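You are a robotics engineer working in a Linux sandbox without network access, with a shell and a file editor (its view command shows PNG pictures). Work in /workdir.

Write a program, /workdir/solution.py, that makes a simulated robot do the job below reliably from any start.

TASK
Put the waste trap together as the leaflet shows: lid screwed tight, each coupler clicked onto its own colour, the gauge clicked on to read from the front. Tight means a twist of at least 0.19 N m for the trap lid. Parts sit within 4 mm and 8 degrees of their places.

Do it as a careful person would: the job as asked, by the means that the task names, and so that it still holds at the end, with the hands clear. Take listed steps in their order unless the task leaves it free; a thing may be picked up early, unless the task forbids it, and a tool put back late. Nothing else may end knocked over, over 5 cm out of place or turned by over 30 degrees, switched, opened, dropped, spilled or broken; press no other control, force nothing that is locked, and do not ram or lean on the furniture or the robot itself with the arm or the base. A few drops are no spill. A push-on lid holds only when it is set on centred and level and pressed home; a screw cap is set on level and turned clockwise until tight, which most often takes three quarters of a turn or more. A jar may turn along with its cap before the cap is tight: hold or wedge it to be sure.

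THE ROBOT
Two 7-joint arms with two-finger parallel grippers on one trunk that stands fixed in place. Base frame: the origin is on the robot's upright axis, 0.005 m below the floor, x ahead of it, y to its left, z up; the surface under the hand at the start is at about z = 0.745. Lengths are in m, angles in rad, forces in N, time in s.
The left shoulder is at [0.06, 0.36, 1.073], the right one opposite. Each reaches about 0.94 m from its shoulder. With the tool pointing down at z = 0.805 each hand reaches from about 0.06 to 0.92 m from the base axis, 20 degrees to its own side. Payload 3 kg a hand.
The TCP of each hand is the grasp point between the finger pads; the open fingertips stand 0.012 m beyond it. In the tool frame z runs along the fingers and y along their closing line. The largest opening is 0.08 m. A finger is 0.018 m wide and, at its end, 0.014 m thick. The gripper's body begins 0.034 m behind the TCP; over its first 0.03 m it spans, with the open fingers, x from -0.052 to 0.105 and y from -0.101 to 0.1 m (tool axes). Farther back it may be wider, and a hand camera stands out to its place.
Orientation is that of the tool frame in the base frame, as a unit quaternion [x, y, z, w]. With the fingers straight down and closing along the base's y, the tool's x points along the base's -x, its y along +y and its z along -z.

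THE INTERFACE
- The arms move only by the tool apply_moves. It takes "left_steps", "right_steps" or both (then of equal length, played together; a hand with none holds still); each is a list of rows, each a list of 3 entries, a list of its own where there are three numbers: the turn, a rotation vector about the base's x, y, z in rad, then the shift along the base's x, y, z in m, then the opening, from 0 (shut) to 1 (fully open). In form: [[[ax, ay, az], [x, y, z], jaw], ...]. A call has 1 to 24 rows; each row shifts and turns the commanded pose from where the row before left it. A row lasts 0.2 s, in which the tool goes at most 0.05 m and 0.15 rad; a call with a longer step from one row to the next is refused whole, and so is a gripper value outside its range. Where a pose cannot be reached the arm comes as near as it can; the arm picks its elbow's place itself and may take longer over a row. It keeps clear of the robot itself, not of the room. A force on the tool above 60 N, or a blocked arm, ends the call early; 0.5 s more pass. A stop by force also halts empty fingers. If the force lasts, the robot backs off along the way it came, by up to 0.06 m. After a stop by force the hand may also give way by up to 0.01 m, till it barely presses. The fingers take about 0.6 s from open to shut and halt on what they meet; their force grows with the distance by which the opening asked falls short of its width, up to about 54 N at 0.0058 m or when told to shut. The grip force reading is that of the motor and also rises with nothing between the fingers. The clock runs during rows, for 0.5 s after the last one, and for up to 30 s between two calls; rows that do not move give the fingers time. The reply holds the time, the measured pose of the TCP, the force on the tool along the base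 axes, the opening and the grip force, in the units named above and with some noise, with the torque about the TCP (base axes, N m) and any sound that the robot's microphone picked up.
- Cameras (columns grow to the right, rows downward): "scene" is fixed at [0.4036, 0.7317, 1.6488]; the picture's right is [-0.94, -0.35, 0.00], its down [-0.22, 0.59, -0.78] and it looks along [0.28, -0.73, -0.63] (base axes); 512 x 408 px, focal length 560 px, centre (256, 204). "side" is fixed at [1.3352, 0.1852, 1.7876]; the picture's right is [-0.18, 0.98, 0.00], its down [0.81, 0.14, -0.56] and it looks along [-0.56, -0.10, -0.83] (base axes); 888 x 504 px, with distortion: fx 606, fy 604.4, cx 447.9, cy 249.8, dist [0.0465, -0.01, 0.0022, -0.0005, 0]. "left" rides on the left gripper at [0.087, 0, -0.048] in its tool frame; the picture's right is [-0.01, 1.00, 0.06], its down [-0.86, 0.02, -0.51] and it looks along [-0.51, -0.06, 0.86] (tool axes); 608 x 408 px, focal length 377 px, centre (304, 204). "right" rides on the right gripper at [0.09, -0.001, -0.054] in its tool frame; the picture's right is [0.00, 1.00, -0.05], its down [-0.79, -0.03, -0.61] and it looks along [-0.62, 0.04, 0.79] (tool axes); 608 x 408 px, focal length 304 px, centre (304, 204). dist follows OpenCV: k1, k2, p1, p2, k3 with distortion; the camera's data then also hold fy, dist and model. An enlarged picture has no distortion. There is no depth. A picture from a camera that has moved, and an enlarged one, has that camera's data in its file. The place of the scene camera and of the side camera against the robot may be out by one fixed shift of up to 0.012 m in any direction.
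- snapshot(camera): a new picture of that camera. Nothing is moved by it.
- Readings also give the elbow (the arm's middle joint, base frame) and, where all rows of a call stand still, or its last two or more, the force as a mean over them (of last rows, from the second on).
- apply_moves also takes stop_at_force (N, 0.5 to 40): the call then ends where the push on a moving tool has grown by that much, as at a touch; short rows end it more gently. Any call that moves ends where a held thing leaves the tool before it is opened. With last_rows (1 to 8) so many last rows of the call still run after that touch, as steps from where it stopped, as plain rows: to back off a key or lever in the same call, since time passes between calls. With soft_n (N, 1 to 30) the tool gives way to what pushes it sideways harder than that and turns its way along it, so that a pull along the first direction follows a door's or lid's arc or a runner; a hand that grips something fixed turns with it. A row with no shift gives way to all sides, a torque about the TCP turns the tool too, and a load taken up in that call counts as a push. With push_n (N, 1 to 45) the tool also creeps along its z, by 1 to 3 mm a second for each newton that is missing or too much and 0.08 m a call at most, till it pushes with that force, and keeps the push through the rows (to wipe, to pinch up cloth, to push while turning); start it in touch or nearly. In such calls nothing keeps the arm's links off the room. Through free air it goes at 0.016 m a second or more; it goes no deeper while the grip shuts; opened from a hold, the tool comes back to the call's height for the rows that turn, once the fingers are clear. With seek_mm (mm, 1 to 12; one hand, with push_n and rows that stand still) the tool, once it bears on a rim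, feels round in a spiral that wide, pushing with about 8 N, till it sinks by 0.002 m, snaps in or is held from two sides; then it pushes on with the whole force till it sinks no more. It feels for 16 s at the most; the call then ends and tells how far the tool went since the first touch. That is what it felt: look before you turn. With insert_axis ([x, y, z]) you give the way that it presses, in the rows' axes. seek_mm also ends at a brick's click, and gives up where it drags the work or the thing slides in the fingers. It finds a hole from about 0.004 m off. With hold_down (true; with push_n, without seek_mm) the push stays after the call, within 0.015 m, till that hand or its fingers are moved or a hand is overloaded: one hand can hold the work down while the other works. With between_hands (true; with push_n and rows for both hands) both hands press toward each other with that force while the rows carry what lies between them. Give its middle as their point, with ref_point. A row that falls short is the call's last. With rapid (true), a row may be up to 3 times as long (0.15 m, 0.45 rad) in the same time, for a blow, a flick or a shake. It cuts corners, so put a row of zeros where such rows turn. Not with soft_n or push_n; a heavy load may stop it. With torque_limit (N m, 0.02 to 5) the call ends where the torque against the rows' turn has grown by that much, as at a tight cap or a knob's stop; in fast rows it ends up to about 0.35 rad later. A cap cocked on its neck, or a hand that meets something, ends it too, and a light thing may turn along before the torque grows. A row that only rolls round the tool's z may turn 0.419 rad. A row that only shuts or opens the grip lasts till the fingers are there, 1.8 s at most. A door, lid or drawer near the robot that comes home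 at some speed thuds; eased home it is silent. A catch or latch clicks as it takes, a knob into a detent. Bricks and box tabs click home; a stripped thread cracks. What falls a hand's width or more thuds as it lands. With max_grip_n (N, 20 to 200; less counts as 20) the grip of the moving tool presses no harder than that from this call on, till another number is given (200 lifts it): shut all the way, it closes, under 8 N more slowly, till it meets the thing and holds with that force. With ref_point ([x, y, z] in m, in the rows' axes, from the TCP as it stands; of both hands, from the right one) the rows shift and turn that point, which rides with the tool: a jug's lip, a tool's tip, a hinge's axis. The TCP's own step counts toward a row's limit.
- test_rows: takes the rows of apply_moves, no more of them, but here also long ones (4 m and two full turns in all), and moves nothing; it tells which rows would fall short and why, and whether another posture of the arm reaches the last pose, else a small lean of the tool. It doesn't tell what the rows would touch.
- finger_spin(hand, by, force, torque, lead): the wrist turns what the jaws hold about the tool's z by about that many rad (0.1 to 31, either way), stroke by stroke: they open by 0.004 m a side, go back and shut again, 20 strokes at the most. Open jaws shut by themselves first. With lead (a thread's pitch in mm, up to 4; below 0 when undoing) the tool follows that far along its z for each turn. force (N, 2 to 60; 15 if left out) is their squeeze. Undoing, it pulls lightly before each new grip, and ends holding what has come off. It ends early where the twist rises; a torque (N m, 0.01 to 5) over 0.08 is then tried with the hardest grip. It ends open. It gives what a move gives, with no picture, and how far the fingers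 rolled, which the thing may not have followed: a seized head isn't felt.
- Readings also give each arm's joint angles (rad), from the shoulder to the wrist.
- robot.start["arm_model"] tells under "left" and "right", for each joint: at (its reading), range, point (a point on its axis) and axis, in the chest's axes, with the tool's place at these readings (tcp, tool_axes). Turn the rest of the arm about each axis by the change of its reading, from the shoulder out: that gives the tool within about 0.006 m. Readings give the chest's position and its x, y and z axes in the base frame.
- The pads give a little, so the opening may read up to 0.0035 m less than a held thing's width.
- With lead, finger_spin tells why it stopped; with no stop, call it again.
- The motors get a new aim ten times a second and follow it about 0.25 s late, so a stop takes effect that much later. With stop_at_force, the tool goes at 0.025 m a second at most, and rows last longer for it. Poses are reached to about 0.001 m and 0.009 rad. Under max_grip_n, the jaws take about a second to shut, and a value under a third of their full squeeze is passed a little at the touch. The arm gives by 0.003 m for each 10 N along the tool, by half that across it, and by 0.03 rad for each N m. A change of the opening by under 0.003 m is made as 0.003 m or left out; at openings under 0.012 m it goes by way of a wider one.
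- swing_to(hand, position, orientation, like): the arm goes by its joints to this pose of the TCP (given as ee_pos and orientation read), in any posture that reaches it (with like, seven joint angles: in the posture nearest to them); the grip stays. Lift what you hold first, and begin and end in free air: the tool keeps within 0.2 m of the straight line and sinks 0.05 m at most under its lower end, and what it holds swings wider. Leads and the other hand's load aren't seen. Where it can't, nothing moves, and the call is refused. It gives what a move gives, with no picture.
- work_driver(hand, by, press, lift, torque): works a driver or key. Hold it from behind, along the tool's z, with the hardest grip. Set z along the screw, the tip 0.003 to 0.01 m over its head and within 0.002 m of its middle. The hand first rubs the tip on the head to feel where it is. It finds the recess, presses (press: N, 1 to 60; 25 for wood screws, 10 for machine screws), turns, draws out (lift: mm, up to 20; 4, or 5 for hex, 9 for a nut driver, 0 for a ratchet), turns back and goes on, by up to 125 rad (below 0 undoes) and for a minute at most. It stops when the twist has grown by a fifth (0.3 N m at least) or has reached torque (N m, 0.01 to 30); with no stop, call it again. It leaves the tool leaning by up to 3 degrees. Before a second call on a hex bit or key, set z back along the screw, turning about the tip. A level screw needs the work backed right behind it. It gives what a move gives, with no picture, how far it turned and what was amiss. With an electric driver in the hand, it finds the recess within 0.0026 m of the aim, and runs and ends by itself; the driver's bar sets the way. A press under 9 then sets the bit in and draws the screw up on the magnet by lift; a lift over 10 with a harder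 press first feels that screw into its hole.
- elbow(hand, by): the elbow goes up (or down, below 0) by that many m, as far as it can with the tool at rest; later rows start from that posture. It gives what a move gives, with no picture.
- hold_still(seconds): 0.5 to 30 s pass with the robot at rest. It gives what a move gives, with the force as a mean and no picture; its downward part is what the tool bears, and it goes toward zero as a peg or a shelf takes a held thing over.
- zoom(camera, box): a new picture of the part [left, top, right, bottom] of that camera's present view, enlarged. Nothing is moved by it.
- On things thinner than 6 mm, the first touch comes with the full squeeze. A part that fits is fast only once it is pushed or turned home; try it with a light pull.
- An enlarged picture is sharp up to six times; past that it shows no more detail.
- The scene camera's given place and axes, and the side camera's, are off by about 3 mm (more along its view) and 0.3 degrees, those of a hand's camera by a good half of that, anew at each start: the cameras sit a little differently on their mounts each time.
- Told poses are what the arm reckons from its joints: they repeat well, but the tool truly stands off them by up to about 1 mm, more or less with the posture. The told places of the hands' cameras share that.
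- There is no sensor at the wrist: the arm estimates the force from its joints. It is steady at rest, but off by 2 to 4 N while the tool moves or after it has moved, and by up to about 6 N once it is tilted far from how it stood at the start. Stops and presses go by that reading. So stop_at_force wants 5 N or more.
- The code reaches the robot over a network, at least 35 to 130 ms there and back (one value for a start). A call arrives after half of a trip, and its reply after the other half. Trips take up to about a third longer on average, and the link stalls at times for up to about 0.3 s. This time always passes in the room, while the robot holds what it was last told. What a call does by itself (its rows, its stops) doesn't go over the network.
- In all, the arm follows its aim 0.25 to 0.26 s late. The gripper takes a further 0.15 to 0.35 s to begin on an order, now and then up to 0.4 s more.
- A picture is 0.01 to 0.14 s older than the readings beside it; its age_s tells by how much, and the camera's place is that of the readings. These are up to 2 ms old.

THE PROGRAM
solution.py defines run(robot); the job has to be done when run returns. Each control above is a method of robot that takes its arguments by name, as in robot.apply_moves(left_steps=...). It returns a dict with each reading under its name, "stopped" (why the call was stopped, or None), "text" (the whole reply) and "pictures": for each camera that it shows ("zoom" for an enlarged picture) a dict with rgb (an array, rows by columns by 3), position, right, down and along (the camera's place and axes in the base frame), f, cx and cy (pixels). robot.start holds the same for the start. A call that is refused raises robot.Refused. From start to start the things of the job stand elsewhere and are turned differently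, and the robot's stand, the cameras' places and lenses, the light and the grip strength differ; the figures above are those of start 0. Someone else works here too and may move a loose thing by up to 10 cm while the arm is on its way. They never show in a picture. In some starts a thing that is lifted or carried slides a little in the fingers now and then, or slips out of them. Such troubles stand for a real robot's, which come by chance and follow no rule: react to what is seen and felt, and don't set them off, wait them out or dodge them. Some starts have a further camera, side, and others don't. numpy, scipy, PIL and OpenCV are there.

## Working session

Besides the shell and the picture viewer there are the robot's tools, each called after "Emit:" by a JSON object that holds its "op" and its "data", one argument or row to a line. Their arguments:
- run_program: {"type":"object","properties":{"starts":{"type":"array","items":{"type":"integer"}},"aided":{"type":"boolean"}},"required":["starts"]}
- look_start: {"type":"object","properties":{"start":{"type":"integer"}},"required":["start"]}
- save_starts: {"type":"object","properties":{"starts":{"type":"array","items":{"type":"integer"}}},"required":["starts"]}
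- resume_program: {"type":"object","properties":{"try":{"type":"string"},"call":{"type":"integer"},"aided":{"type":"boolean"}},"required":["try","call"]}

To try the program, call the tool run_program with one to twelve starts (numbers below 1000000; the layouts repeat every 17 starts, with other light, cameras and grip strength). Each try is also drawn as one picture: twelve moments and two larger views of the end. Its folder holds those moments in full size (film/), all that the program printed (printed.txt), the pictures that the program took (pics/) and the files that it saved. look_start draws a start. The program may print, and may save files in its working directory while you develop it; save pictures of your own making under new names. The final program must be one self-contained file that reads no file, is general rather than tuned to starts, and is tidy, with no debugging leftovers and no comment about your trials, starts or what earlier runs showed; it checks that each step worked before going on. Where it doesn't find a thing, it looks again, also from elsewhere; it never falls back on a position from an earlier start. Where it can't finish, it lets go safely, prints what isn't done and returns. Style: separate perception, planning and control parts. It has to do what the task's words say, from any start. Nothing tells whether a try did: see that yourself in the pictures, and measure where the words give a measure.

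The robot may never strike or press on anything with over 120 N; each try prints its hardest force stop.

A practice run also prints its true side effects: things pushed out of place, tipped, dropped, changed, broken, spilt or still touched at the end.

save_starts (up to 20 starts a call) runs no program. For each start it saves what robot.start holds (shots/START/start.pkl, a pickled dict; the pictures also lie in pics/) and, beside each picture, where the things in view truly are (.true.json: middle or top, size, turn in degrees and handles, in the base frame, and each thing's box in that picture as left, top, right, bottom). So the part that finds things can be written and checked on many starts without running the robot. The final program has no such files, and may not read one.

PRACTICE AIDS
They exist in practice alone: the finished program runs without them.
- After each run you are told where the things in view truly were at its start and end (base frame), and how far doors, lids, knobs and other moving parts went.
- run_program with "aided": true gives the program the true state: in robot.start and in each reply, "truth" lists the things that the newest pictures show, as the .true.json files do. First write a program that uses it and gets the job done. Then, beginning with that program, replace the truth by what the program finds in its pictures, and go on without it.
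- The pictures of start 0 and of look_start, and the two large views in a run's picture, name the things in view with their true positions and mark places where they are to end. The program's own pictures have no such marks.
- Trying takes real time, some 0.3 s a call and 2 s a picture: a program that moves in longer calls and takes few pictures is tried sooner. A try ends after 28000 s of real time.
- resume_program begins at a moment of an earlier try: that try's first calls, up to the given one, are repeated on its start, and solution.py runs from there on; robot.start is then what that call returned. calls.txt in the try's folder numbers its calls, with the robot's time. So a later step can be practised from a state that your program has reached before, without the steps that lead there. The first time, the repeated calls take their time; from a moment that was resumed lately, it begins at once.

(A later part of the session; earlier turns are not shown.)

```bash
cd /workdir && ls && wc -l dev/*.py && cat tools/sum.sh && ls -d */ | head -50
```

```text
dev
pics
runs
shots
solution.py
start0
tmp
tools
   35 dev/aid.py
   53 dev/base0.py
   97 dev/debug.py
   92 dev/p1_geometry.py
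  167 dev/p2_models.py
   94 dev/p2b_dims.py
  350 dev/p3_perception.py
  129 dev/p4_survey.py
  255 dev/p5_planning.py
  210 dev/p6_control.py
  486 dev/p7_job.py
 1968 total
#!/bin/bash
# summary of a run number
for d in $(ls -d /workdir/runs/$1_start* | sort -V); do echo "== $(basename $d) (L$(( ${d##*start} % 17 ))): $(grep -c CHECK $d/log.txt) checks; $(grep END $d/log.txt); $(grep -o 'tight with [0-9.]*' $d/printed.txt); $(tail -1 $d/printed.txt)"; grep -E "TROUBLE|INSPECT|Traceback|thud|crack" $d/log.txt | grep -v "INSPECT holder True" | cut -c1-${2:-130} | head -${3:-8}; done
dev/
pics/
runs/
shots/
start0/
tmp/
tools/
```

```bash
cd /workdir && cat dev/p1_geometry.py dev/p2_models.py dev/p2b_dims.py
```

```text
"""Puts the waste trap together as its leaflet shows.

The parts of this file: geometry, part models, perception, planning, control and the job.
"""
import itertools
from collections import Counter
from contextlib import suppress
from dataclasses import dataclass, field, replace
from functools import cached_property

import cv2
import numpy as np
from scipy.spatial import cKDTree
from scipy.spatial.transform import Rotation

# ======================================================================================
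# Geometry: poses are 4 x 4 matrices, lengths are in m
# ======================================================================================

MM = 1e-3
UP = np.array([0.0, 0.0, 1.0])
TOOL_DOWN = np.diag([-1.0, 1.0, -1.0])


class Trouble(Exception):
    """A step did not work."""


class Hopeless(Trouble):
    """A step did not work, and trying again will not help."""


def turn(rotvec):
    return Rotation.from_rotvec(rotvec).as_matrix()


def rotvec_of(matrix):
    return Rotation.from_matrix(matrix).as_rotvec()


def pose_of(rotation, position):
    pose = np.eye(4)
    pose[:3, :3], pose[:3, 3] = rotation, position
    return pose


def standing(position, yaw=0.0):
    return pose_of(turn(UP * yaw), position)


def shifted(pose, by):
    return pose_of(pose[:3, :3], pose[:3, 3] + by)


def turned_about(pose, rotvec, pivot):
    rotation = turn(rotvec)
    return pose_of(rotation @ pose[:3, :3], pivot + rotation @ (pose[:3, 3] - pivot))


def inverse(pose):
    return pose_of(pose[:3, :3].T, -pose[:3, :3].T @ pose[:3, 3])


def apply(pose, points):
    return np.asarray(points) @ pose[:3, :3].T + pose[:3, 3]


def unit(vectors):
    return vectors / np.maximum(np.linalg.norm(vectors, axis=-1, keepdims=True), 1e-12)


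def wrap(angle):
    return (angle + np.pi) % (2 * np.pi) - np.pi


def heading(vector):
    return np.arctan2(vector[1], vector[0])


def yaw_of(pose):
    return heading(pose[:3, 0])


def lean_of(pose):
    return np.arccos(np.clip(pose[2, 2], -1, 1))


def tool_rotation(yaw, tilt=0.0):
    """Fingers down, turned by yaw; a positive tilt swings the fingertips away from the camera."""
    return turn(UP * yaw) @ turn([0, -tilt, 0]) @ TOOL_DOWN


# ======================================================================================
# Part models: nominal sizes in mm, z up from the foot; the kit's scale is measured
# ======================================================================================


def segment(start, end, spacing):
    """Points along a line, with their tangents, as rows of six numbers."""
    start, end = np.array(start, float), np.array(end, float)
    count = max(2, int(np.linalg.norm(end - start) / spacing))
    share = (np.arange(count)[:, None] + 0.5) / count
    return np.hstack([start + share * (end - start), np.tile(unit(end - start), (count, 1))])


def slab(origin, ray, low, high):
    """The stretch of each ray that lies between two planes."""
    ray = np.where(np.abs(ray) < 1e-9, 1e-9, ray)
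    first, second = (low - origin) / ray, (high - origin) / ray
    return np.minimum(first, second), np.maximum(first, second)


@dataclass
class Drum:
    """An upright cylinder. Its edges that show: b bottom rim, t top rim, s sides."""
    radius: float
    bottom: float
    top: float
    edges: str = "bts"
    x: float = 0.0
    top_colour: str = ""
    side_colour: str = ""
    opaque: bool = True

    def rim(self, z, spacing, share=1.0):
        angle = np.linspace(0, 2 * np.pi, max(10, int(6.3 * self.radius * share / spacing)), False)
        cos, sin, zero = np.cos(angle), np.sin(angle), np.zeros_like(angle)
        radius = self.radius * share
        return np.stack([self.x + radius * cos, radius * sin, zero + z, -sin, cos, zero], 1)

    def sides(self, eye, spacing):
        toward = eye[:2] - [self.x, 0]
        half = np.arccos(min(1.0, self.radius / max(np.linalg.norm(toward), 1e-6)))
        feet = [(self.x + self.radius * np.cos(angle), self.radius * np.sin(angle))
                for angle in heading(toward) + np.array([-half, half])]
        spacing = spacing / max(0.2, np.linalg.norm(toward) / np.linalg.norm(eye))
        return [segment((*foot, self.bottom), (*foot, self.top), spacing) for foot in feet]

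    def crossing(self, points, rays, skin):
        flat, along = points[:, :2] - [self.x, 0], rays[:, :2]
        a = np.maximum((along ** 2).sum(1), 1e-9)
        b = (flat * along).sum(1)
        square = b * b - a * ((flat ** 2).sum(1) - (self.radius - skin) ** 2)
        root = np.sqrt(np.maximum(square, 0))
        return (-b - root) / a, (-b + root) / a


@dataclass
class Block:
    """An upright box, with the same marks as a drum."""
    half_x: float
    half_y: float
    bottom: float
    top: float
    edges: str = "bt"
    x: float = 0.0
    y: float = 0.0
    top_colour: str = ""
    side_colour: str = ""
    opaque: bool = True

    def rim(self, z, spacing, share=1.0):
        corners = [(self.x + i * share * self.half_x, self.y + j * share * self.half_y, z)
                   for i, j in ((1, 1), (-1, 1), (-1, -1), (1, -1))]
        return np.vstack([segment(corners[i - 1], corners[i], spacing) for i in range(4)])

    def crossing(self, points, rays, skin):
        half_x, half_y = self.half_x - skin, self.half_y - skin
        in_x = slab(points[:, 0] - self.x, rays[:, 0], -half_x, half_x)
        in_y = slab(points[:, 1] - self.y, rays[:, 1], -half_y, half_y)
        return np.maximum(in_x[0], in_y[0]), np.minimum(in_x[1], in_y[1])

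    @property
    def bounds(self):
        return np.array([[self.x - self.half_x, self.y - self.half_y, self.bottom],
                         [self.x + self.half_x, self.y + self.half_y, self.top]]) * MM


class Shape:
    """A rigid thing made of drums and blocks. Its methods take and give metres."""
    SKIN = 0.12

    def __init__(self, solids, spacing=3.0, headings=1):
        self.solids, self.spacing, self.headings = solids, spacing, headings
        self.height = max(solid.top for solid in solids) * MM
        self.middle = np.array([solids[0].x * MM, 0, (solids[0].bottom * MM + self.height) / 2])

    @cached_property
    def rims(self):
        return np.vstack([
            solid.rim(z, self.spacing) for solid in self.solids
            for key, z in (("b", solid.bottom), ("t", solid.top)) if key in solid.edges])

    @cached_property
    def patches(self):
        """Points on the coloured faces, and the index of each one's colour."""
        found = [(np.empty((0, 6)), COLOURS[0])]
        for solid in self.solids:
            if solid.top_colour:
                found += [(solid.rim(solid.top, 2 * self.spacing, share), solid.top_colour)
                          for share in (0.5, 0.8)]
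            if solid.side_colour:
                found += [(solid.rim(z, 2 * self.spacing), solid.side_colour)
                          for z in np.linspace(solid.bottom, solid.top, 4)[1:3]]
        points = np.vstack([rim[:, :3] for rim, _ in found]) * MM
        return points, np.hstack([np.full(len(rim), COLOURS.index(name)) for rim, name in found])

    @cached_property
    def cloud(self):
        """Points all over the surface, for clearances."""
        rims = []
        for solid in self.solids:
            levels = np.linspace(solid.bottom, solid.top, 2 + int((solid.top - solid.bottom) / 12))
            rims += [solid.rim(z, 6.0) for z in levels]
            rims += [solid.rim(solid.top, 9.0, share) for share in (0.3, 0.65)]
        points = np.vstack(rims)[:, :3]
        return points[np.unique(np.round(points / 3.5), axis=0, return_index=True)[1]] * MM

    @cached_property
    def radius(self):
        return np.linalg.norm((self.cloud - self.middle)[:, :2], axis=1).max()

    def outline(self, eye):
        """The edge points that an eye at this place sees, and their tangents."""
        sides = [line for solid in self.solids if "s" in solid.edges
                 for line in solid.sides(eye / MM, self.spacing)]
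        edges = np.vstack([self.rims] + sides)
        edges = edges[~self.hides(edges[:, :3] * MM, eye)]
        return edges[:, :3] * MM, edges[:, 3:]

    def hides(self, points, eye, glass=False):
        rays, points = (eye - points) / MM, points / MM
        hidden = np.zeros(len(points), bool)
        for solid in self.solids:
            if solid.opaque or glass:
                enter, leave = solid.crossing(points, rays, self.SKIN)
                low, high = slab(points[:, 2], rays[:, 2], solid.bottom + self.SKIN,
                                 solid.top - self.SKIN)
                hidden |= np.maximum(np.maximum(enter, low), 0) < np.minimum(np.minimum(leave, high), 1)
        return hidden


class Sphere(Shape):
    def __init__(self, radius, colour):
        rise = radius * np.array([0.3, 0.6, 0.85, 0.98])
        super().__init__([Drum(np.sqrt(radius ** 2 - z ** 2), radius - z, radius + z,
                               side_colour=colour) for z in rise], spacing=4.0)
        self.radius, self.height, self.middle = radius * MM, 2 * radius * MM, UP * radius * MM

    def outline(self, eye):
        toward = eye - self.middle
        sine, axis = self.radius / np.linalg.norm(toward), unit(toward)
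        angles = np.linspace(0, 2 * np.pi, 60, False)
        outward = turn(angles[:, None] * axis) @ unit(np.cross(axis, [1.0, 0.3, 0.0]))
        points = self.middle + self.radius * (sine * axis + np.sqrt(1 - sine ** 2) * outward)
        return points, np.cross(axis, outward)


COLOURS = ("teal", "red", "orange", "warm", "yellow", "dark", "pale")
POCKET_X, POCKET_FLOOR, HOLDER_TOP = -29.9, 11.8, 26.0
POST_X, POST_TOP = 52.0, 60.0
LID_TOP, PORT_X = 27.0, 16.0


def stem(x, z):
    return [Drum(3.9, z - 1, z + 6.5, "s", x=x), Drum(2.8, z, z + 9.0, "t", x=x)]


def post(x):
    return [Drum(11.8, HOLDER_TOP, POST_TOP - 0.7, x=x),
            Drum(11.2, HOLDER_TOP, POST_TOP, "t", x=x, top_colour="pale"), *stem(x, POST_TOP)]


GLASS = [Drum(27.6, 14.0, 80.0, "s", opaque=False), Drum(25.2, 80.0, 100.0, "t", opaque=False),
         Drum(23.1, 80.0, 100.0, "t", opaque=False)]
SHAPES = {
    "holder": Shape([
        Block(84.4, 54.4, 1.0, HOLDER_TOP - 1.5, top_colour="pale"),
        Block(28.85, 28.85, 20.0, HOLDER_TOP, "t", x=POCKET_X, opaque=False),
        *post(POST_X)], spacing=4.0, headings=24),
    "jar": Shape([Block(27.5, 27.5, 0.5, 13.7, top_colour="teal", side_colour="teal"), *GLASS],
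                 spacing=4.0, headings=7),
    "jar in pocket": Shape([Block(27.5, 27.5, 0.5, 13.7, "t"), *GLASS], spacing=4.0, headings=7),
    "ball": Sphere(15.8, "orange"),
    "ball behind glass": Sphere(15.8, "warm"),
    "basket": Shape([
        Drum(21.4, 0.7, 40.0, "bs"),
        Drum(24.95, 40.0, 50.0),
        Drum(18.85, 45.0, 50.0, "t", top_colour="dark")]),
    "filter": Shape([
        Drum(16.6, 0.7, 3.0, "b"),
        Drum(16.5, 3.0, 42.0, "s"),
        Drum(16.7, 42.0, 43.7, "bt"),
        Drum(15.6, 43.0, 45.0, "t", top_colour="yellow")], spacing=2.5),
    "filter top": Shape([Drum(15.6, 43.0, 45.0, "t", top_colour="yellow")], spacing=1.5),
    "lid": Shape([
        Drum(29.4, 0.0, LID_TOP - 1.1, side_colour="teal"),
        Drum(28.4, 20.0, LID_TOP, "t", top_colour="teal"),
        Drum(10.5, 20.0, LID_TOP + 0.15, "t", x=-PORT_X, top_colour="red"),
        Drum(10.5, 20.0, LID_TOP + 0.15, "t", x=PORT_X, top_colour="pale"),
        *stem(-PORT_X, LID_TOP), *stem(PORT_X, LID_TOP)], headings=12),
    **{f"{name} coupler": Shape([
        Drum(7.95, 0.4, 17.6, side_colour=colour),
        Drum(7.2, 17.0, 18.7, "t", top_colour=colour),
        Drum(3.5, 18.7, 28.0, ""),
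        Drum(2.8, 28.0, 31.0, "t", top_colour=colour)], spacing=1.5)
       for name, colour in (("red", "red"), ("white", "pale"))},
    "gauge": Shape([
        Drum(10.7, 0.5, 14.0, "bs"),
        Drum(21.45, 15.2, 29.2, side_colour="dark"),
        Drum(19.15, 28.0, 31.0, "t", top_colour="pale")], spacing=2.5),
}


@dataclass
class Part:
    """One step of the leaflet. Lengths are nominal, in mm."""
    name: str
    base: str               # what it goes onto
    seat: tuple             # x and z of its foot there
    entry: float            # how far it slides in or on
    girth: float            # its width where it is gripped
    tips: float             # how far above its foot the fingertips end
    squeeze: float = 200.0  # the grip's limit, in N
    short: float = 0.0      # the last stretch to its seat, over which it falls, is screwed or clicks
    play: float = 3.5       # how far off its seat it may stand
    keyed: bool = False     # whether it has to face as its base does
    fastening: str = ""     # "screw" or "click"
    catches: float = 0.3    # how readily pads that stand square to its wall catch on it
    looks: str = ""         # the shape that it shows when in place, if not its own


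LEAFLET = [
    Part("jar", "holder", (POCKET_X, POCKET_FLOOR), entry=14.2, girth=55, tips=70, keyed=True,
         looks="jar in pocket"),
    Part("ball", "jar", (0, 14.0), entry=86, girth=31.6, tips=6.5, squeeze=25, short=84, play=13,
         catches=0, looks="ball behind glass"),
    Part("basket", "jar", (0, 60.0), entry=40, girth=50, tips=37.5, squeeze=35, short=8),
    Part("filter", "basket", (0, 4.0), entry=46, girth=33.3, tips=32, squeeze=25, short=18.5,
         looks="filter top"),
    Part("lid", "jar", (0, 88.2), entry=21.8, girth=58.8, tips=6, short=5.4, catches=3,
         fastening="screw"),
    Part("red coupler", "lid", (-PORT_X, LID_TOP), entry=9, girth=16, tips=4.5, short=1,
         fastening="click"),
    Part("white coupler", "lid", (PORT_X, LID_TOP), entry=9, girth=16, tips=4.5, short=1,
         fastening="click"),
    Part("gauge", "holder", (POST_X, POST_TOP), entry=9, girth=43, tips=15, short=1, keyed=True,
         fastening="click"),
]
TOPPLED_LEANS = {"jar": [90], "basket": [85], "filter": [90], "red coupler": [90],
                 "white coupler": [90], "gauge": [54, 90]}
```

```bash
cd /workdir && cat dev/p3_perception.py dev/p4_survey.py
```

```text
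def finger_blocks(width):
    """The two fingers in the tool frame, at this opening."""
    half = width / MM / 2
    return [block for side in (-1, 1) for block in (
        Block(9.5, 7.5, -10.0, 11.0, y=side * (half + 7.5)),
        Block(11.0, 10.0, -36.0, -10.0, y=side * (half + 17.0)))]


@dataclass
class Body:
    """A shape at a pose, with the kit's scale."""
    shape: Shape
    pose: np.ndarray
    scale: float = 1.0

    def world(self, points):
        return apply(self.pose, np.asarray(points) * self.scale)

    def local(self, points):
        return apply(inverse(self.pose), points) / self.scale

    def at(self, pose):
        return Body(self.shape, pose, self.scale)

    def hides(self, points, eye):
        return self.shape.hides(self.local(points), self.local(eye))

    def covers(self, points):
        """Which points have the body over or under them."""
        return self.shape.hides(self.local(points - UP), self.local(points + UP), glass=True)

    @property
    def middle(self):
        return self.world(self.shape.middle)

    @property
    def cloud(self):
        return self.world(self.shape.cloud)


# ======================================================================================
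# Perception: part models are fitted to the edges and colours in hand camera pictures
# ======================================================================================


@dataclass
class Mount:
    """How a hand camera truly sits against its told pose."""
    error: np.ndarray = field(default_factory=lambda: np.eye(4))
    calibrated: bool = False


class View:
    """A picture with its camera, and the edge and colour maps that fits are scored on."""
    BINS = 12

    def __init__(self, picture, mount, blockers=()):
        self.rgb = np.ascontiguousarray(picture["rgb"], np.uint8)
        axes = np.column_stack([picture[key] for key in ("right", "down", "along")])
        self.told = pose_of(Rotation.from_matrix(axes).as_matrix(), picture["position"])
        self.focal, self.centre = picture["f"], np.array([picture["cx"], picture["cy"]]) - 0.5
        self.size = np.array(self.rgb.shape[1::-1])
        self.mount, self.blockers = mount, list(blockers)

    @property
    def pose(self):
        return self.told @ self.mount.error

    @property
    def eye(self):
        return self.pose[:3, 3]

    def project(self, points):
        seen = apply(inverse(self.pose), points)
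        return self.centre + self.focal * seen[..., :2] / np.maximum(seen[..., 2:], 1e-3)

    def contains(self, pixels, border=3):
        return ((pixels > border) & (pixels < self.size - 1 - border)).all(-1)

    def shows(self, points):
        shown = self.contains(self.project(points))
        for blocker in self.blockers:
            shown &= ~blocker.hides(points, self.eye)
        return shown

    def pixel_size(self, point):
        return max(apply(inverse(self.pose), point)[2], 1e-3) / self.focal

    def sample(self, maps, layers, pixels):
        column = np.clip(pixels[..., 0] + 0.5, 0, self.size[0] - 1).astype(np.intp)
        row = np.clip(pixels[..., 1] + 0.5, 0, self.size[1] - 1).astype(np.intp)
        return maps[layers, row, column]

    @cached_property
    def edges(self):
        """Edge pixels (column, row) and the direction across each."""
        smooth = cv2.GaussianBlur(np.sqrt(self.rgb.astype(np.float32) + 12) * 24, (0, 0), 1.1)
        slopes = [cv2.Sobel(smooth, cv2.CV_32F, *order) for order in ((1, 0), (0, 1))]
        strongest = np.hypot(*slopes).argmax(2)[..., None]
        dx, dy = (np.take_along_axis(slope, strongest, 2)[..., 0] for slope in slopes)
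        steep = np.hypot(dx, dy)
        low = max(13.0, 2.6 * np.percentile(steep, 35))
        found = cv2.Canny((8 * dx).astype(np.int16), (8 * dy).astype(np.int16),
                          8 * low, 13 * low, L2gradient=True) > 0
        no_halo = steep > 0.27 * cv2.dilate(steep, cv2.getStructuringElement(cv2.MORPH_ELLIPSE, (11, 11)))
        no_shadow = np.hypot(*(d - cv2.GaussianBlur(d, (0, 0), 4) for d in (dx, dy))) > 0.33 * steep
        rows, columns = np.nonzero(found & no_halo & no_shadow)
        return np.column_stack([columns, rows]), np.arctan2(dy[rows, columns], dx[rows, columns])

    @cached_property
    def edge_distances(self):
        """For each direction, how far every pixel is from an edge that runs that way."""
        pixels, across = self.edges
        maps = []
        for index in range(self.BINS):
            alike = np.abs(wrap(2 * (across - index * np.pi / self.BINS))) < 0.62
            blank = np.ones(self.rgb.shape[:2], np.uint8)
            blank[pixels[alike, 1], pixels[alike, 0]] = 0
            maps.append(np.minimum(cv2.distanceTransform(blank, cv2.DIST_L2, 3), 999))
        return np.array(maps, np.float16)

    @staticmethod
    def edge_keys(pixels, across):
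        return np.column_stack([pixels, 5 * np.cos(2 * across), 5 * np.sin(2 * across)])

    @cached_property
    def edge_tree(self):
        return cKDTree(np.vstack([self.edge_keys(*self.edges), np.full(4, -999)]))

    @cached_property
    def colours(self):
        smooth = cv2.GaussianBlur(self.rgb, (0, 0), 0.8)
        hsv = cv2.cvtColor(smooth, cv2.COLOR_RGB2HSV)
        hue, rich, value = 2.0 * hsv[..., 0], hsv[..., 1] / 255, hsv[..., 2]
        light, warmth = np.percentile(value, 70), (smooth[..., 0] + 1.0) / (smooth[..., 1] + 1.0)
        masks = {
            "teal": (hue > 150) & (hue < 212) & (rich > 0.4) & (value > 12),
            "red": ((hue > 335) | (hue < 9)) & (rich > 0.42) & (value > 25),
            "orange": (hue > 3) & (hue < 30) & (rich > 0.55) & (value > 35),
            "warm": warmth > np.median(warmth) + 0.05,
            "yellow": (hue > 27) & (hue < 75) & (rich > 0.4) & (value > 40),
            "dark": value < 0.45 * light,
            "pale": (rich < 0.3) & (value > 0.45 * light),
        }
        return np.array([masks[name] for name in COLOURS])


class Sighting:
    """What one view should show of a body: edge points and coloured points, in the base frame."""

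    def __init__(self, body, view, choose=None):
        self.view, shape, eye = view, body.shape, body.local(view.eye)
        choose = choose or view.shows
        points, tangents = shape.outline(eye)
        shown = choose(body.world(points))
        self.share = shown.sum() / max(1, len(shown))
        self.points = body.world(points[shown])
        along = view.project(body.world(points[shown] + tangents[shown] * 1e-4))
        along = unit(along - view.project(self.points))
        self.normals = np.column_stack([-along[:, 1], along[:, 0]])
        self.across = heading(self.normals.T)
        self.bins = np.round(self.across * View.BINS / np.pi).astype(int) % View.BINS
        patches, colours = shape.patches
        shown = ~shape.hides(patches, eye, glass=True) & choose(body.world(patches))
        self.patches, self.colours = body.world(patches[shown]), colours[shown]
        self.pixel = view.pixel_size(body.middle)

    def edge_agreement(self, points, tolerance):
        gaps = self.view.sample(self.view.edge_distances, self.bins, self.view.project(points))
        return np.maximum(0, 1 - gaps.astype(np.float32) / max(2.2, tolerance / self.pixel))

    def colour_agreement(self, patches):
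        return self.view.sample(self.view.colours, self.colours, self.view.project(patches))

    def nearest_edges(self):
        """The picture's edge pixel for each edge point, and how far off it is."""
        tree = self.view.edge_tree
        gaps, index = tree.query(View.edge_keys(self.view.project(self.points), self.across))
        return tree.data[index, :2], gaps


def sightings_of(body, views):
    near = [view for view in views if view.contains(view.project(body.middle), border=-250)]
    return [seen for seen in (Sighting(body, view) for view in near) if seen.share > 0.2]


@dataclass
class Freedom:
    """How far a fit may move a body: shifts and turns in the given frame, then its scale."""
    spread: np.ndarray
    frame: np.ndarray

    @classmethod
    def resting(cls, body, shift, rise, yaw=0.0, lean=0.0, scale=0.0):
        spread = np.array([shift, shift, rise, lean, lean, yaw, scale])
        return cls(spread, standing(body.middle))

    def motions(self, steps):
        """Rotation, growth and shift for each step, given in units of the spread."""
        steps, axes = np.atleast_2d(steps) * self.spread, self.frame[:3, :3]
        return turn(steps[:, 3:6] @ axes.T), 1 + steps[:, 6], steps[:, :3] @ axes.T

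    def carry(self, points, motions):
        rotation, growth, shift = motions
        pivot = self.frame[:3, 3]
        linear = (rotation * growth[:, None, None]).transpose(0, 2, 1)
        return (points - pivot) @ linear + (pivot + shift)[:, None]

    def move(self, body, step):
        motions = self.motions(step)
        origin = self.carry(body.pose[None, :3, 3], motions)[0, 0]
        pose = pose_of(motions[0][0] @ body.pose[:3, :3], origin)
        return Body(body.shape, pose, body.scale * motions[1][0])


@dataclass
class Fit:
    body: Body
    edges: float = 0.0
    colour: float = 0.0

    @property
    def quality(self):
        return self.edges * (0.3 + 0.7 * min(1.0, self.colour / 0.6))

    @property
    def presence(self):
        """The quality of a close look, where many edges make up for a colour cast."""
        return max(self.quality, self.edges - 0.22)


def score_steps(sightings, freedom, steps, tolerance):
    motions = freedom.motions(steps)
    edges = np.hstack([seen.edge_agreement(freedom.carry(seen.points, motions), tolerance)
                       for seen in sightings])
    colours = np.hstack([seen.colour_agreement(freedom.carry(seen.patches, motions))
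                         for seen in sightings])
    return (edges.mean(1) + 0.1) * (0.4 + 0.6 * colours.sum(1) / max(1, colours.shape[1]))


def judge(body, views):
    """The shares of a body's edges and colours that the views bear out."""
    sightings = sightings_of(body, views)
    if not sightings:
        return Fit(body)
    edges = np.hstack([seen.edge_agreement(seen.points, 0.7 * MM) > 0.25 for seen in sightings])
    colours = np.hstack([seen.colour_agreement(seen.patches) for seen in sightings])
    return Fit(body, edges.mean(), colours.mean() if len(colours) else 1.0)


def search(body, views, freedom, count):
    """The best step of a random search that narrows down round by round."""
    sightings, random = sightings_of(body, views), np.random.default_rng(0)
    if not sightings:
        return np.zeros(7)
    free = freedom.spread > 0
    steps = np.vstack([np.zeros(7), random.normal(size=(3 * count, 7)) * free])
    tolerance, jitter = 0.8 * freedom.spread[:3].max(), 0.35
    for _ in range(9):
        scores = score_steps(sightings, freedom, steps, max(tolerance, 0.6 * MM))
        best = steps[np.argsort(0.002 * (steps ** 2).sum(1) - scores)[:count // 16]]
        base, first, second = best[random.integers(len(best), size=(3, count))]
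        noise = jitter * random.normal(size=(count, 7)) * free
        steps = np.vstack([best, base + 0.5 * (first - second) + noise])
        tolerance, jitter = 0.7 * tolerance, 0.68 * jitter
    return best[0]


def align(state, sight, project):
    """Gauss-Newton on the gaps between model edges and picture edges, with a unit prior.

    sight(state) gives the sightings; project(sightings, state, other) gives the pixels of
    their edge points at another state.
    """
    for width in (0.7, 0.5, 0.4, 0.3, 0.3, 0.25):
        sightings = sight(state)
        if not sightings:
            break
        targets, weights = [], []
        for seen in sightings:
            pixels, gaps = seen.nearest_edges()
            trust = 1 / (1 + (gaps / max(2.0, width * MM / seen.pixel)) ** 4)
            targets.append(pixels)
            weights.append(trust * seen.pixel / max(0.7 * MM, 2 * seen.pixel))
        normals = np.vstack([seen.normals for seen in sightings]) * np.hstack(weights)[:, None]
        here = project(sightings, state, state)
        slopes = np.column_stack([
            ((project(sightings, state, state + 0.01 * axis) - here) * normals).sum(1) / 0.01
            for axis in np.eye(len(state))])
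        gaps = ((np.vstack(targets) - here) * normals).sum(1)
        state = state + np.linalg.solve(slopes.T @ slopes + np.eye(len(state)),
                                        slopes.T @ gaps - state)
    return state


def moved_points(seen, old, new):
    return new.world(old.local(seen.points))


def fit(body, views, freedom, count=400):
    """The pose near the body's that the views bear out best."""
    def sight(step):
        return sightings_of(freedom.move(body, step), views)

    def project(sightings, step, other):
        old, new = freedom.move(body, step), freedom.move(body, other)
        return np.vstack([seen.view.project(moved_points(seen, old, new)) for seen in sightings])

    step = align(search(body, views, freedom, count), sight, project)
    return judge(freedom.move(body, step), views)


def calibrate(body, views, mount):
    """Finds the mount's error from views of one standing body from many sides."""
    freedom = Freedom.resting(body, 8 * MM, 8 * MM, yaw=0.2 * (body.shape.headings > 1), scale=0.05)

    def adopt(state):
        mount.error = pose_of(turn(0.003 * state[10:]), 2 * MM * state[7:10])
        return freedom.move(body, state[:7])

    def sight(state):
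        return sightings_of(adopt(state), views)

    def project(sightings, state, other):
        old, new = adopt(state), adopt(other)
        return np.vstack([seen.view.project(moved_points(seen, old, new)) for seen in sightings])

    def middles(state):
        middle = adopt(state).middle
        return np.hstack([view.project(middle) * size for view, size in zip(views, sizes)])

    state = np.zeros(13)
    adopt(state)
    singles = [(view, fit(body, [view], freedom)) for view in views]
    singles = [(view, single.body) for view, single in singles if single.quality > 0.4]
    if len(singles) < 4:
        return Fit(body)
    views = [view for view, _ in singles]
    sizes = [view.pixel_size(body.middle) / (0.25 * MM) for view in views]
    targets = np.hstack([view.project(single.middle) * size
                         for (view, single), size in zip(singles, sizes)])
    for _ in range(3):
        here = middles(state)
        slopes = np.column_stack([(middles(state + 0.01 * axis) - here) / 0.01 for axis in np.eye(13)])
        state += np.linalg.solve(slopes.T @ slopes + np.eye(13), slopes.T @ (targets - here) - state)
    adopt(state)
    state[:7] = search(body, views, freedom, 400)
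    return judge(adopt(align(state, sight, project)), views)



WORK_AREA = ((0.45, 1.0), (-0.75, 0.8))
TILE = 0.1


def thinned(points):
    return np.arange(len(points)) % max(1, len(points) // 40) == 0


def scan(attitudes, view, taken, keep=4):
    """The places where a view looks most like a body that rests in one of the given attitudes."""
    pitch = np.clip(0.12 * attitudes[0].shape.radius, 2 * MM, 6 * MM)
    steps = np.arange(-TILE / 2, TILE / 2, pitch)
    grid = np.array([(x, y, 0) for x in steps for y in steps])
    found = []
    for x, y in itertools.product(*(np.arange(low, high, TILE) for low, high in WORK_AREA)):
        centre, free = np.array([x, y, attitudes[0].middle[2]]), grid
        if not view.contains(view.project(centre), border=-40):
            continue
        for other in taken:
            free = free[~other.covers(centre + free)]
        for attitude in attitudes:
            body = attitude.at(shifted(attitude.pose, centre - attitude.middle))
            seen = Sighting(body, view, thinned)
            colour = seen.colour_agreement(seen.patches + free[:, None]).sum(1)
            colour = (colour + 1) / (len(seen.patches) + 1)
            if colour.max(initial=0) < 0.2 and lean_of(body.pose) < 0.1:
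                break
            shifts, colour = free[colour > 0.35], colour[colour > 0.35]
            edges = seen.edge_agreement(seen.points + shifts[:, None], 1.5 * pitch).mean(1)
            scores = edges * (0.3 + 0.7 * colour)
            found += [(scores[i], body, shifts[i]) for i in np.argsort(-scores)[:12]]
    best = []
    for _, body, shift in sorted(found, key=lambda entry: -entry[0]):
        body = body.at(shifted(body.pose, shift))
        if all(np.abs(body.cloud - other.cloud).max() > 4 * pitch for other in best):
            best.append(body)
        if len(best) == keep:
            break
    return best


def find(attitudes, views, taken=(), slack=4 * MM, growth=0.0):
    """Looks for a body all over the views, and weighs each likely place in every view."""
    def freedom(body, shift):
        return Freedom.resting(body, shift, 0.0, yaw=0.12 * (len(attitudes) > 1), scale=growth)

    singles = [fit(body, [view], freedom(body, 4 * MM), 160)
               for view in views for body in scan(attitudes, view, taken)]
    best = Fit(attitudes[0])
    for single in sorted(singles, key=lambda each: -each.quality)[:6]:
        showing = [seen.view for seen in sightings_of(single.body, views) if seen.share > 0.6]
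        fits = [fit(single.body, [view], freedom(single.body, slack), 160) for view in showing]
        if fits:
            edges = sum(each.edges for each in fits) / (len(fits) + 0.1)
            agreed = Fit(single.body, edges, np.mean([each.colour for each in fits]))
            best = max(best, agreed, key=lambda each: each.quality)
    return best


DIAL_TOP, DIAL_PIXELS = 31.0, 2.5
DIAL_STROKES = [(210, 0.0)] + [(210 - 24 * i, 15.5 if i % 2 else 13.7) for i in range(11)]


def dial_pattern(angle):
    """The needle and the ticks of a dial that is turned by this angle."""
    pattern = np.zeros((93, 93), np.uint8)
    for degrees, inner in DIAL_STROKES:
        way = turn(UP * (angle + np.radians(degrees)))[:2, 0] * DIAL_PIXELS
        ends = [np.round(16 * (46 + radius * way)).astype(int).tolist() for radius in (inner, 17.5)]
        cv2.line(pattern, *ends, 255, 2, cv2.LINE_AA, 4)
    return cv2.GaussianBlur(pattern, (0, 0), 0.7)


def read_dial(gauge, views):
    """The gauge turned about its axis so that its dial lies as the views show it, or None."""
    x, y = np.meshgrid(*[np.arange(-51, 52) / DIAL_PIXELS] * 2)
    points = gauge.world(np.stack([x, y, np.full(x.shape, DIAL_TOP)], -1) * MM)
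    on_dial, inks = np.hypot(x, y) < 17, []
    for view in views:
        grey = cv2.cvtColor(view.rgb, cv2.COLOR_RGB2GRAY)
        face = cv2.remap(grey, view.project(points).astype(np.float32), None, cv2.INTER_LINEAR)
        shown = on_dial & view.shows(points.reshape(-1, 3)).reshape(x.shape)
        inks.append(cv2.morphologyEx(face, cv2.MORPH_BLACKHAT, np.ones((9, 9))) * shown)

    def likeness(angle):
        pattern = dial_pattern(angle)
        return max(cv2.matchTemplate(ink, pattern, cv2.TM_CCOEFF_NORMED).max() for ink in inks)

    angle = max(np.radians(np.arange(0, 360, 0.5)), key=likeness)
    return gauge.at(gauge.pose @ standing(np.zeros(3), angle)) if likeness(angle) > 0.25 else None


def read_ports(lid, views):
    """The lid, turned half round if its red port is not the redder of the two."""
    rings = [lid.world(Drum(8.0, 0, 0, x=x).rim(LID_TOP, 1.0)[:, :3] * MM) for x in (-PORT_X, PORT_X)]
    lead = 0.0
    for view in views:
        shown = view.shows(rings[0]) & view.shows(rings[1])
        red, white = (view.sample(view.rgb[None], 0, view.project(ring[shown])) + 10.0 for ring in rings)
        lead += (red[:, 0] / red[:, 1] - white[:, 0] / white[:, 1]).sum()
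    return lid if lead >= 0 else lid.at(lid.pose @ standing(np.zeros(3), np.pi))


def refined(body, views, shift=3 * MM, rise=1.5 * MM, lean=0.0):
    """The exact pose of a body that is roughly known."""
    has_heading = body.shape.headings > 1 or lean_of(body.pose) > 0.1
    found = fit(body, views, Freedom.resting(body, shift, rise, 0.05 * has_heading, lean,
                                             scale=0.005 * (len(views) > 1)), 800 if lean else 400)
    if body.shape is SHAPES["gauge"]:
        found.body = read_dial(found.body, views) or found.body
    if body.shape is SHAPES["lid"]:
        found = judge(read_ports(found.body, views), views)
    return found


def is_bare(spot, radius, views):
    """Whether a view shows nothing but an even surface around this spot."""
    ring = spot + radius * turn(np.linspace(0, 2 * np.pi, 24)[:, None] * UP)[:, 0]
    for view in views:
        if view.shows(ring).all():
            patch = np.zeros(view.rgb.shape[:2], np.uint8)
            cv2.fillConvexPoly(patch, view.project(ring).astype(np.int32), 1)
            columns, rows = view.edges[0].T
            if patch[rows, columns].sum() < 0.003 * patch.sum():
                return True
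    return False
```

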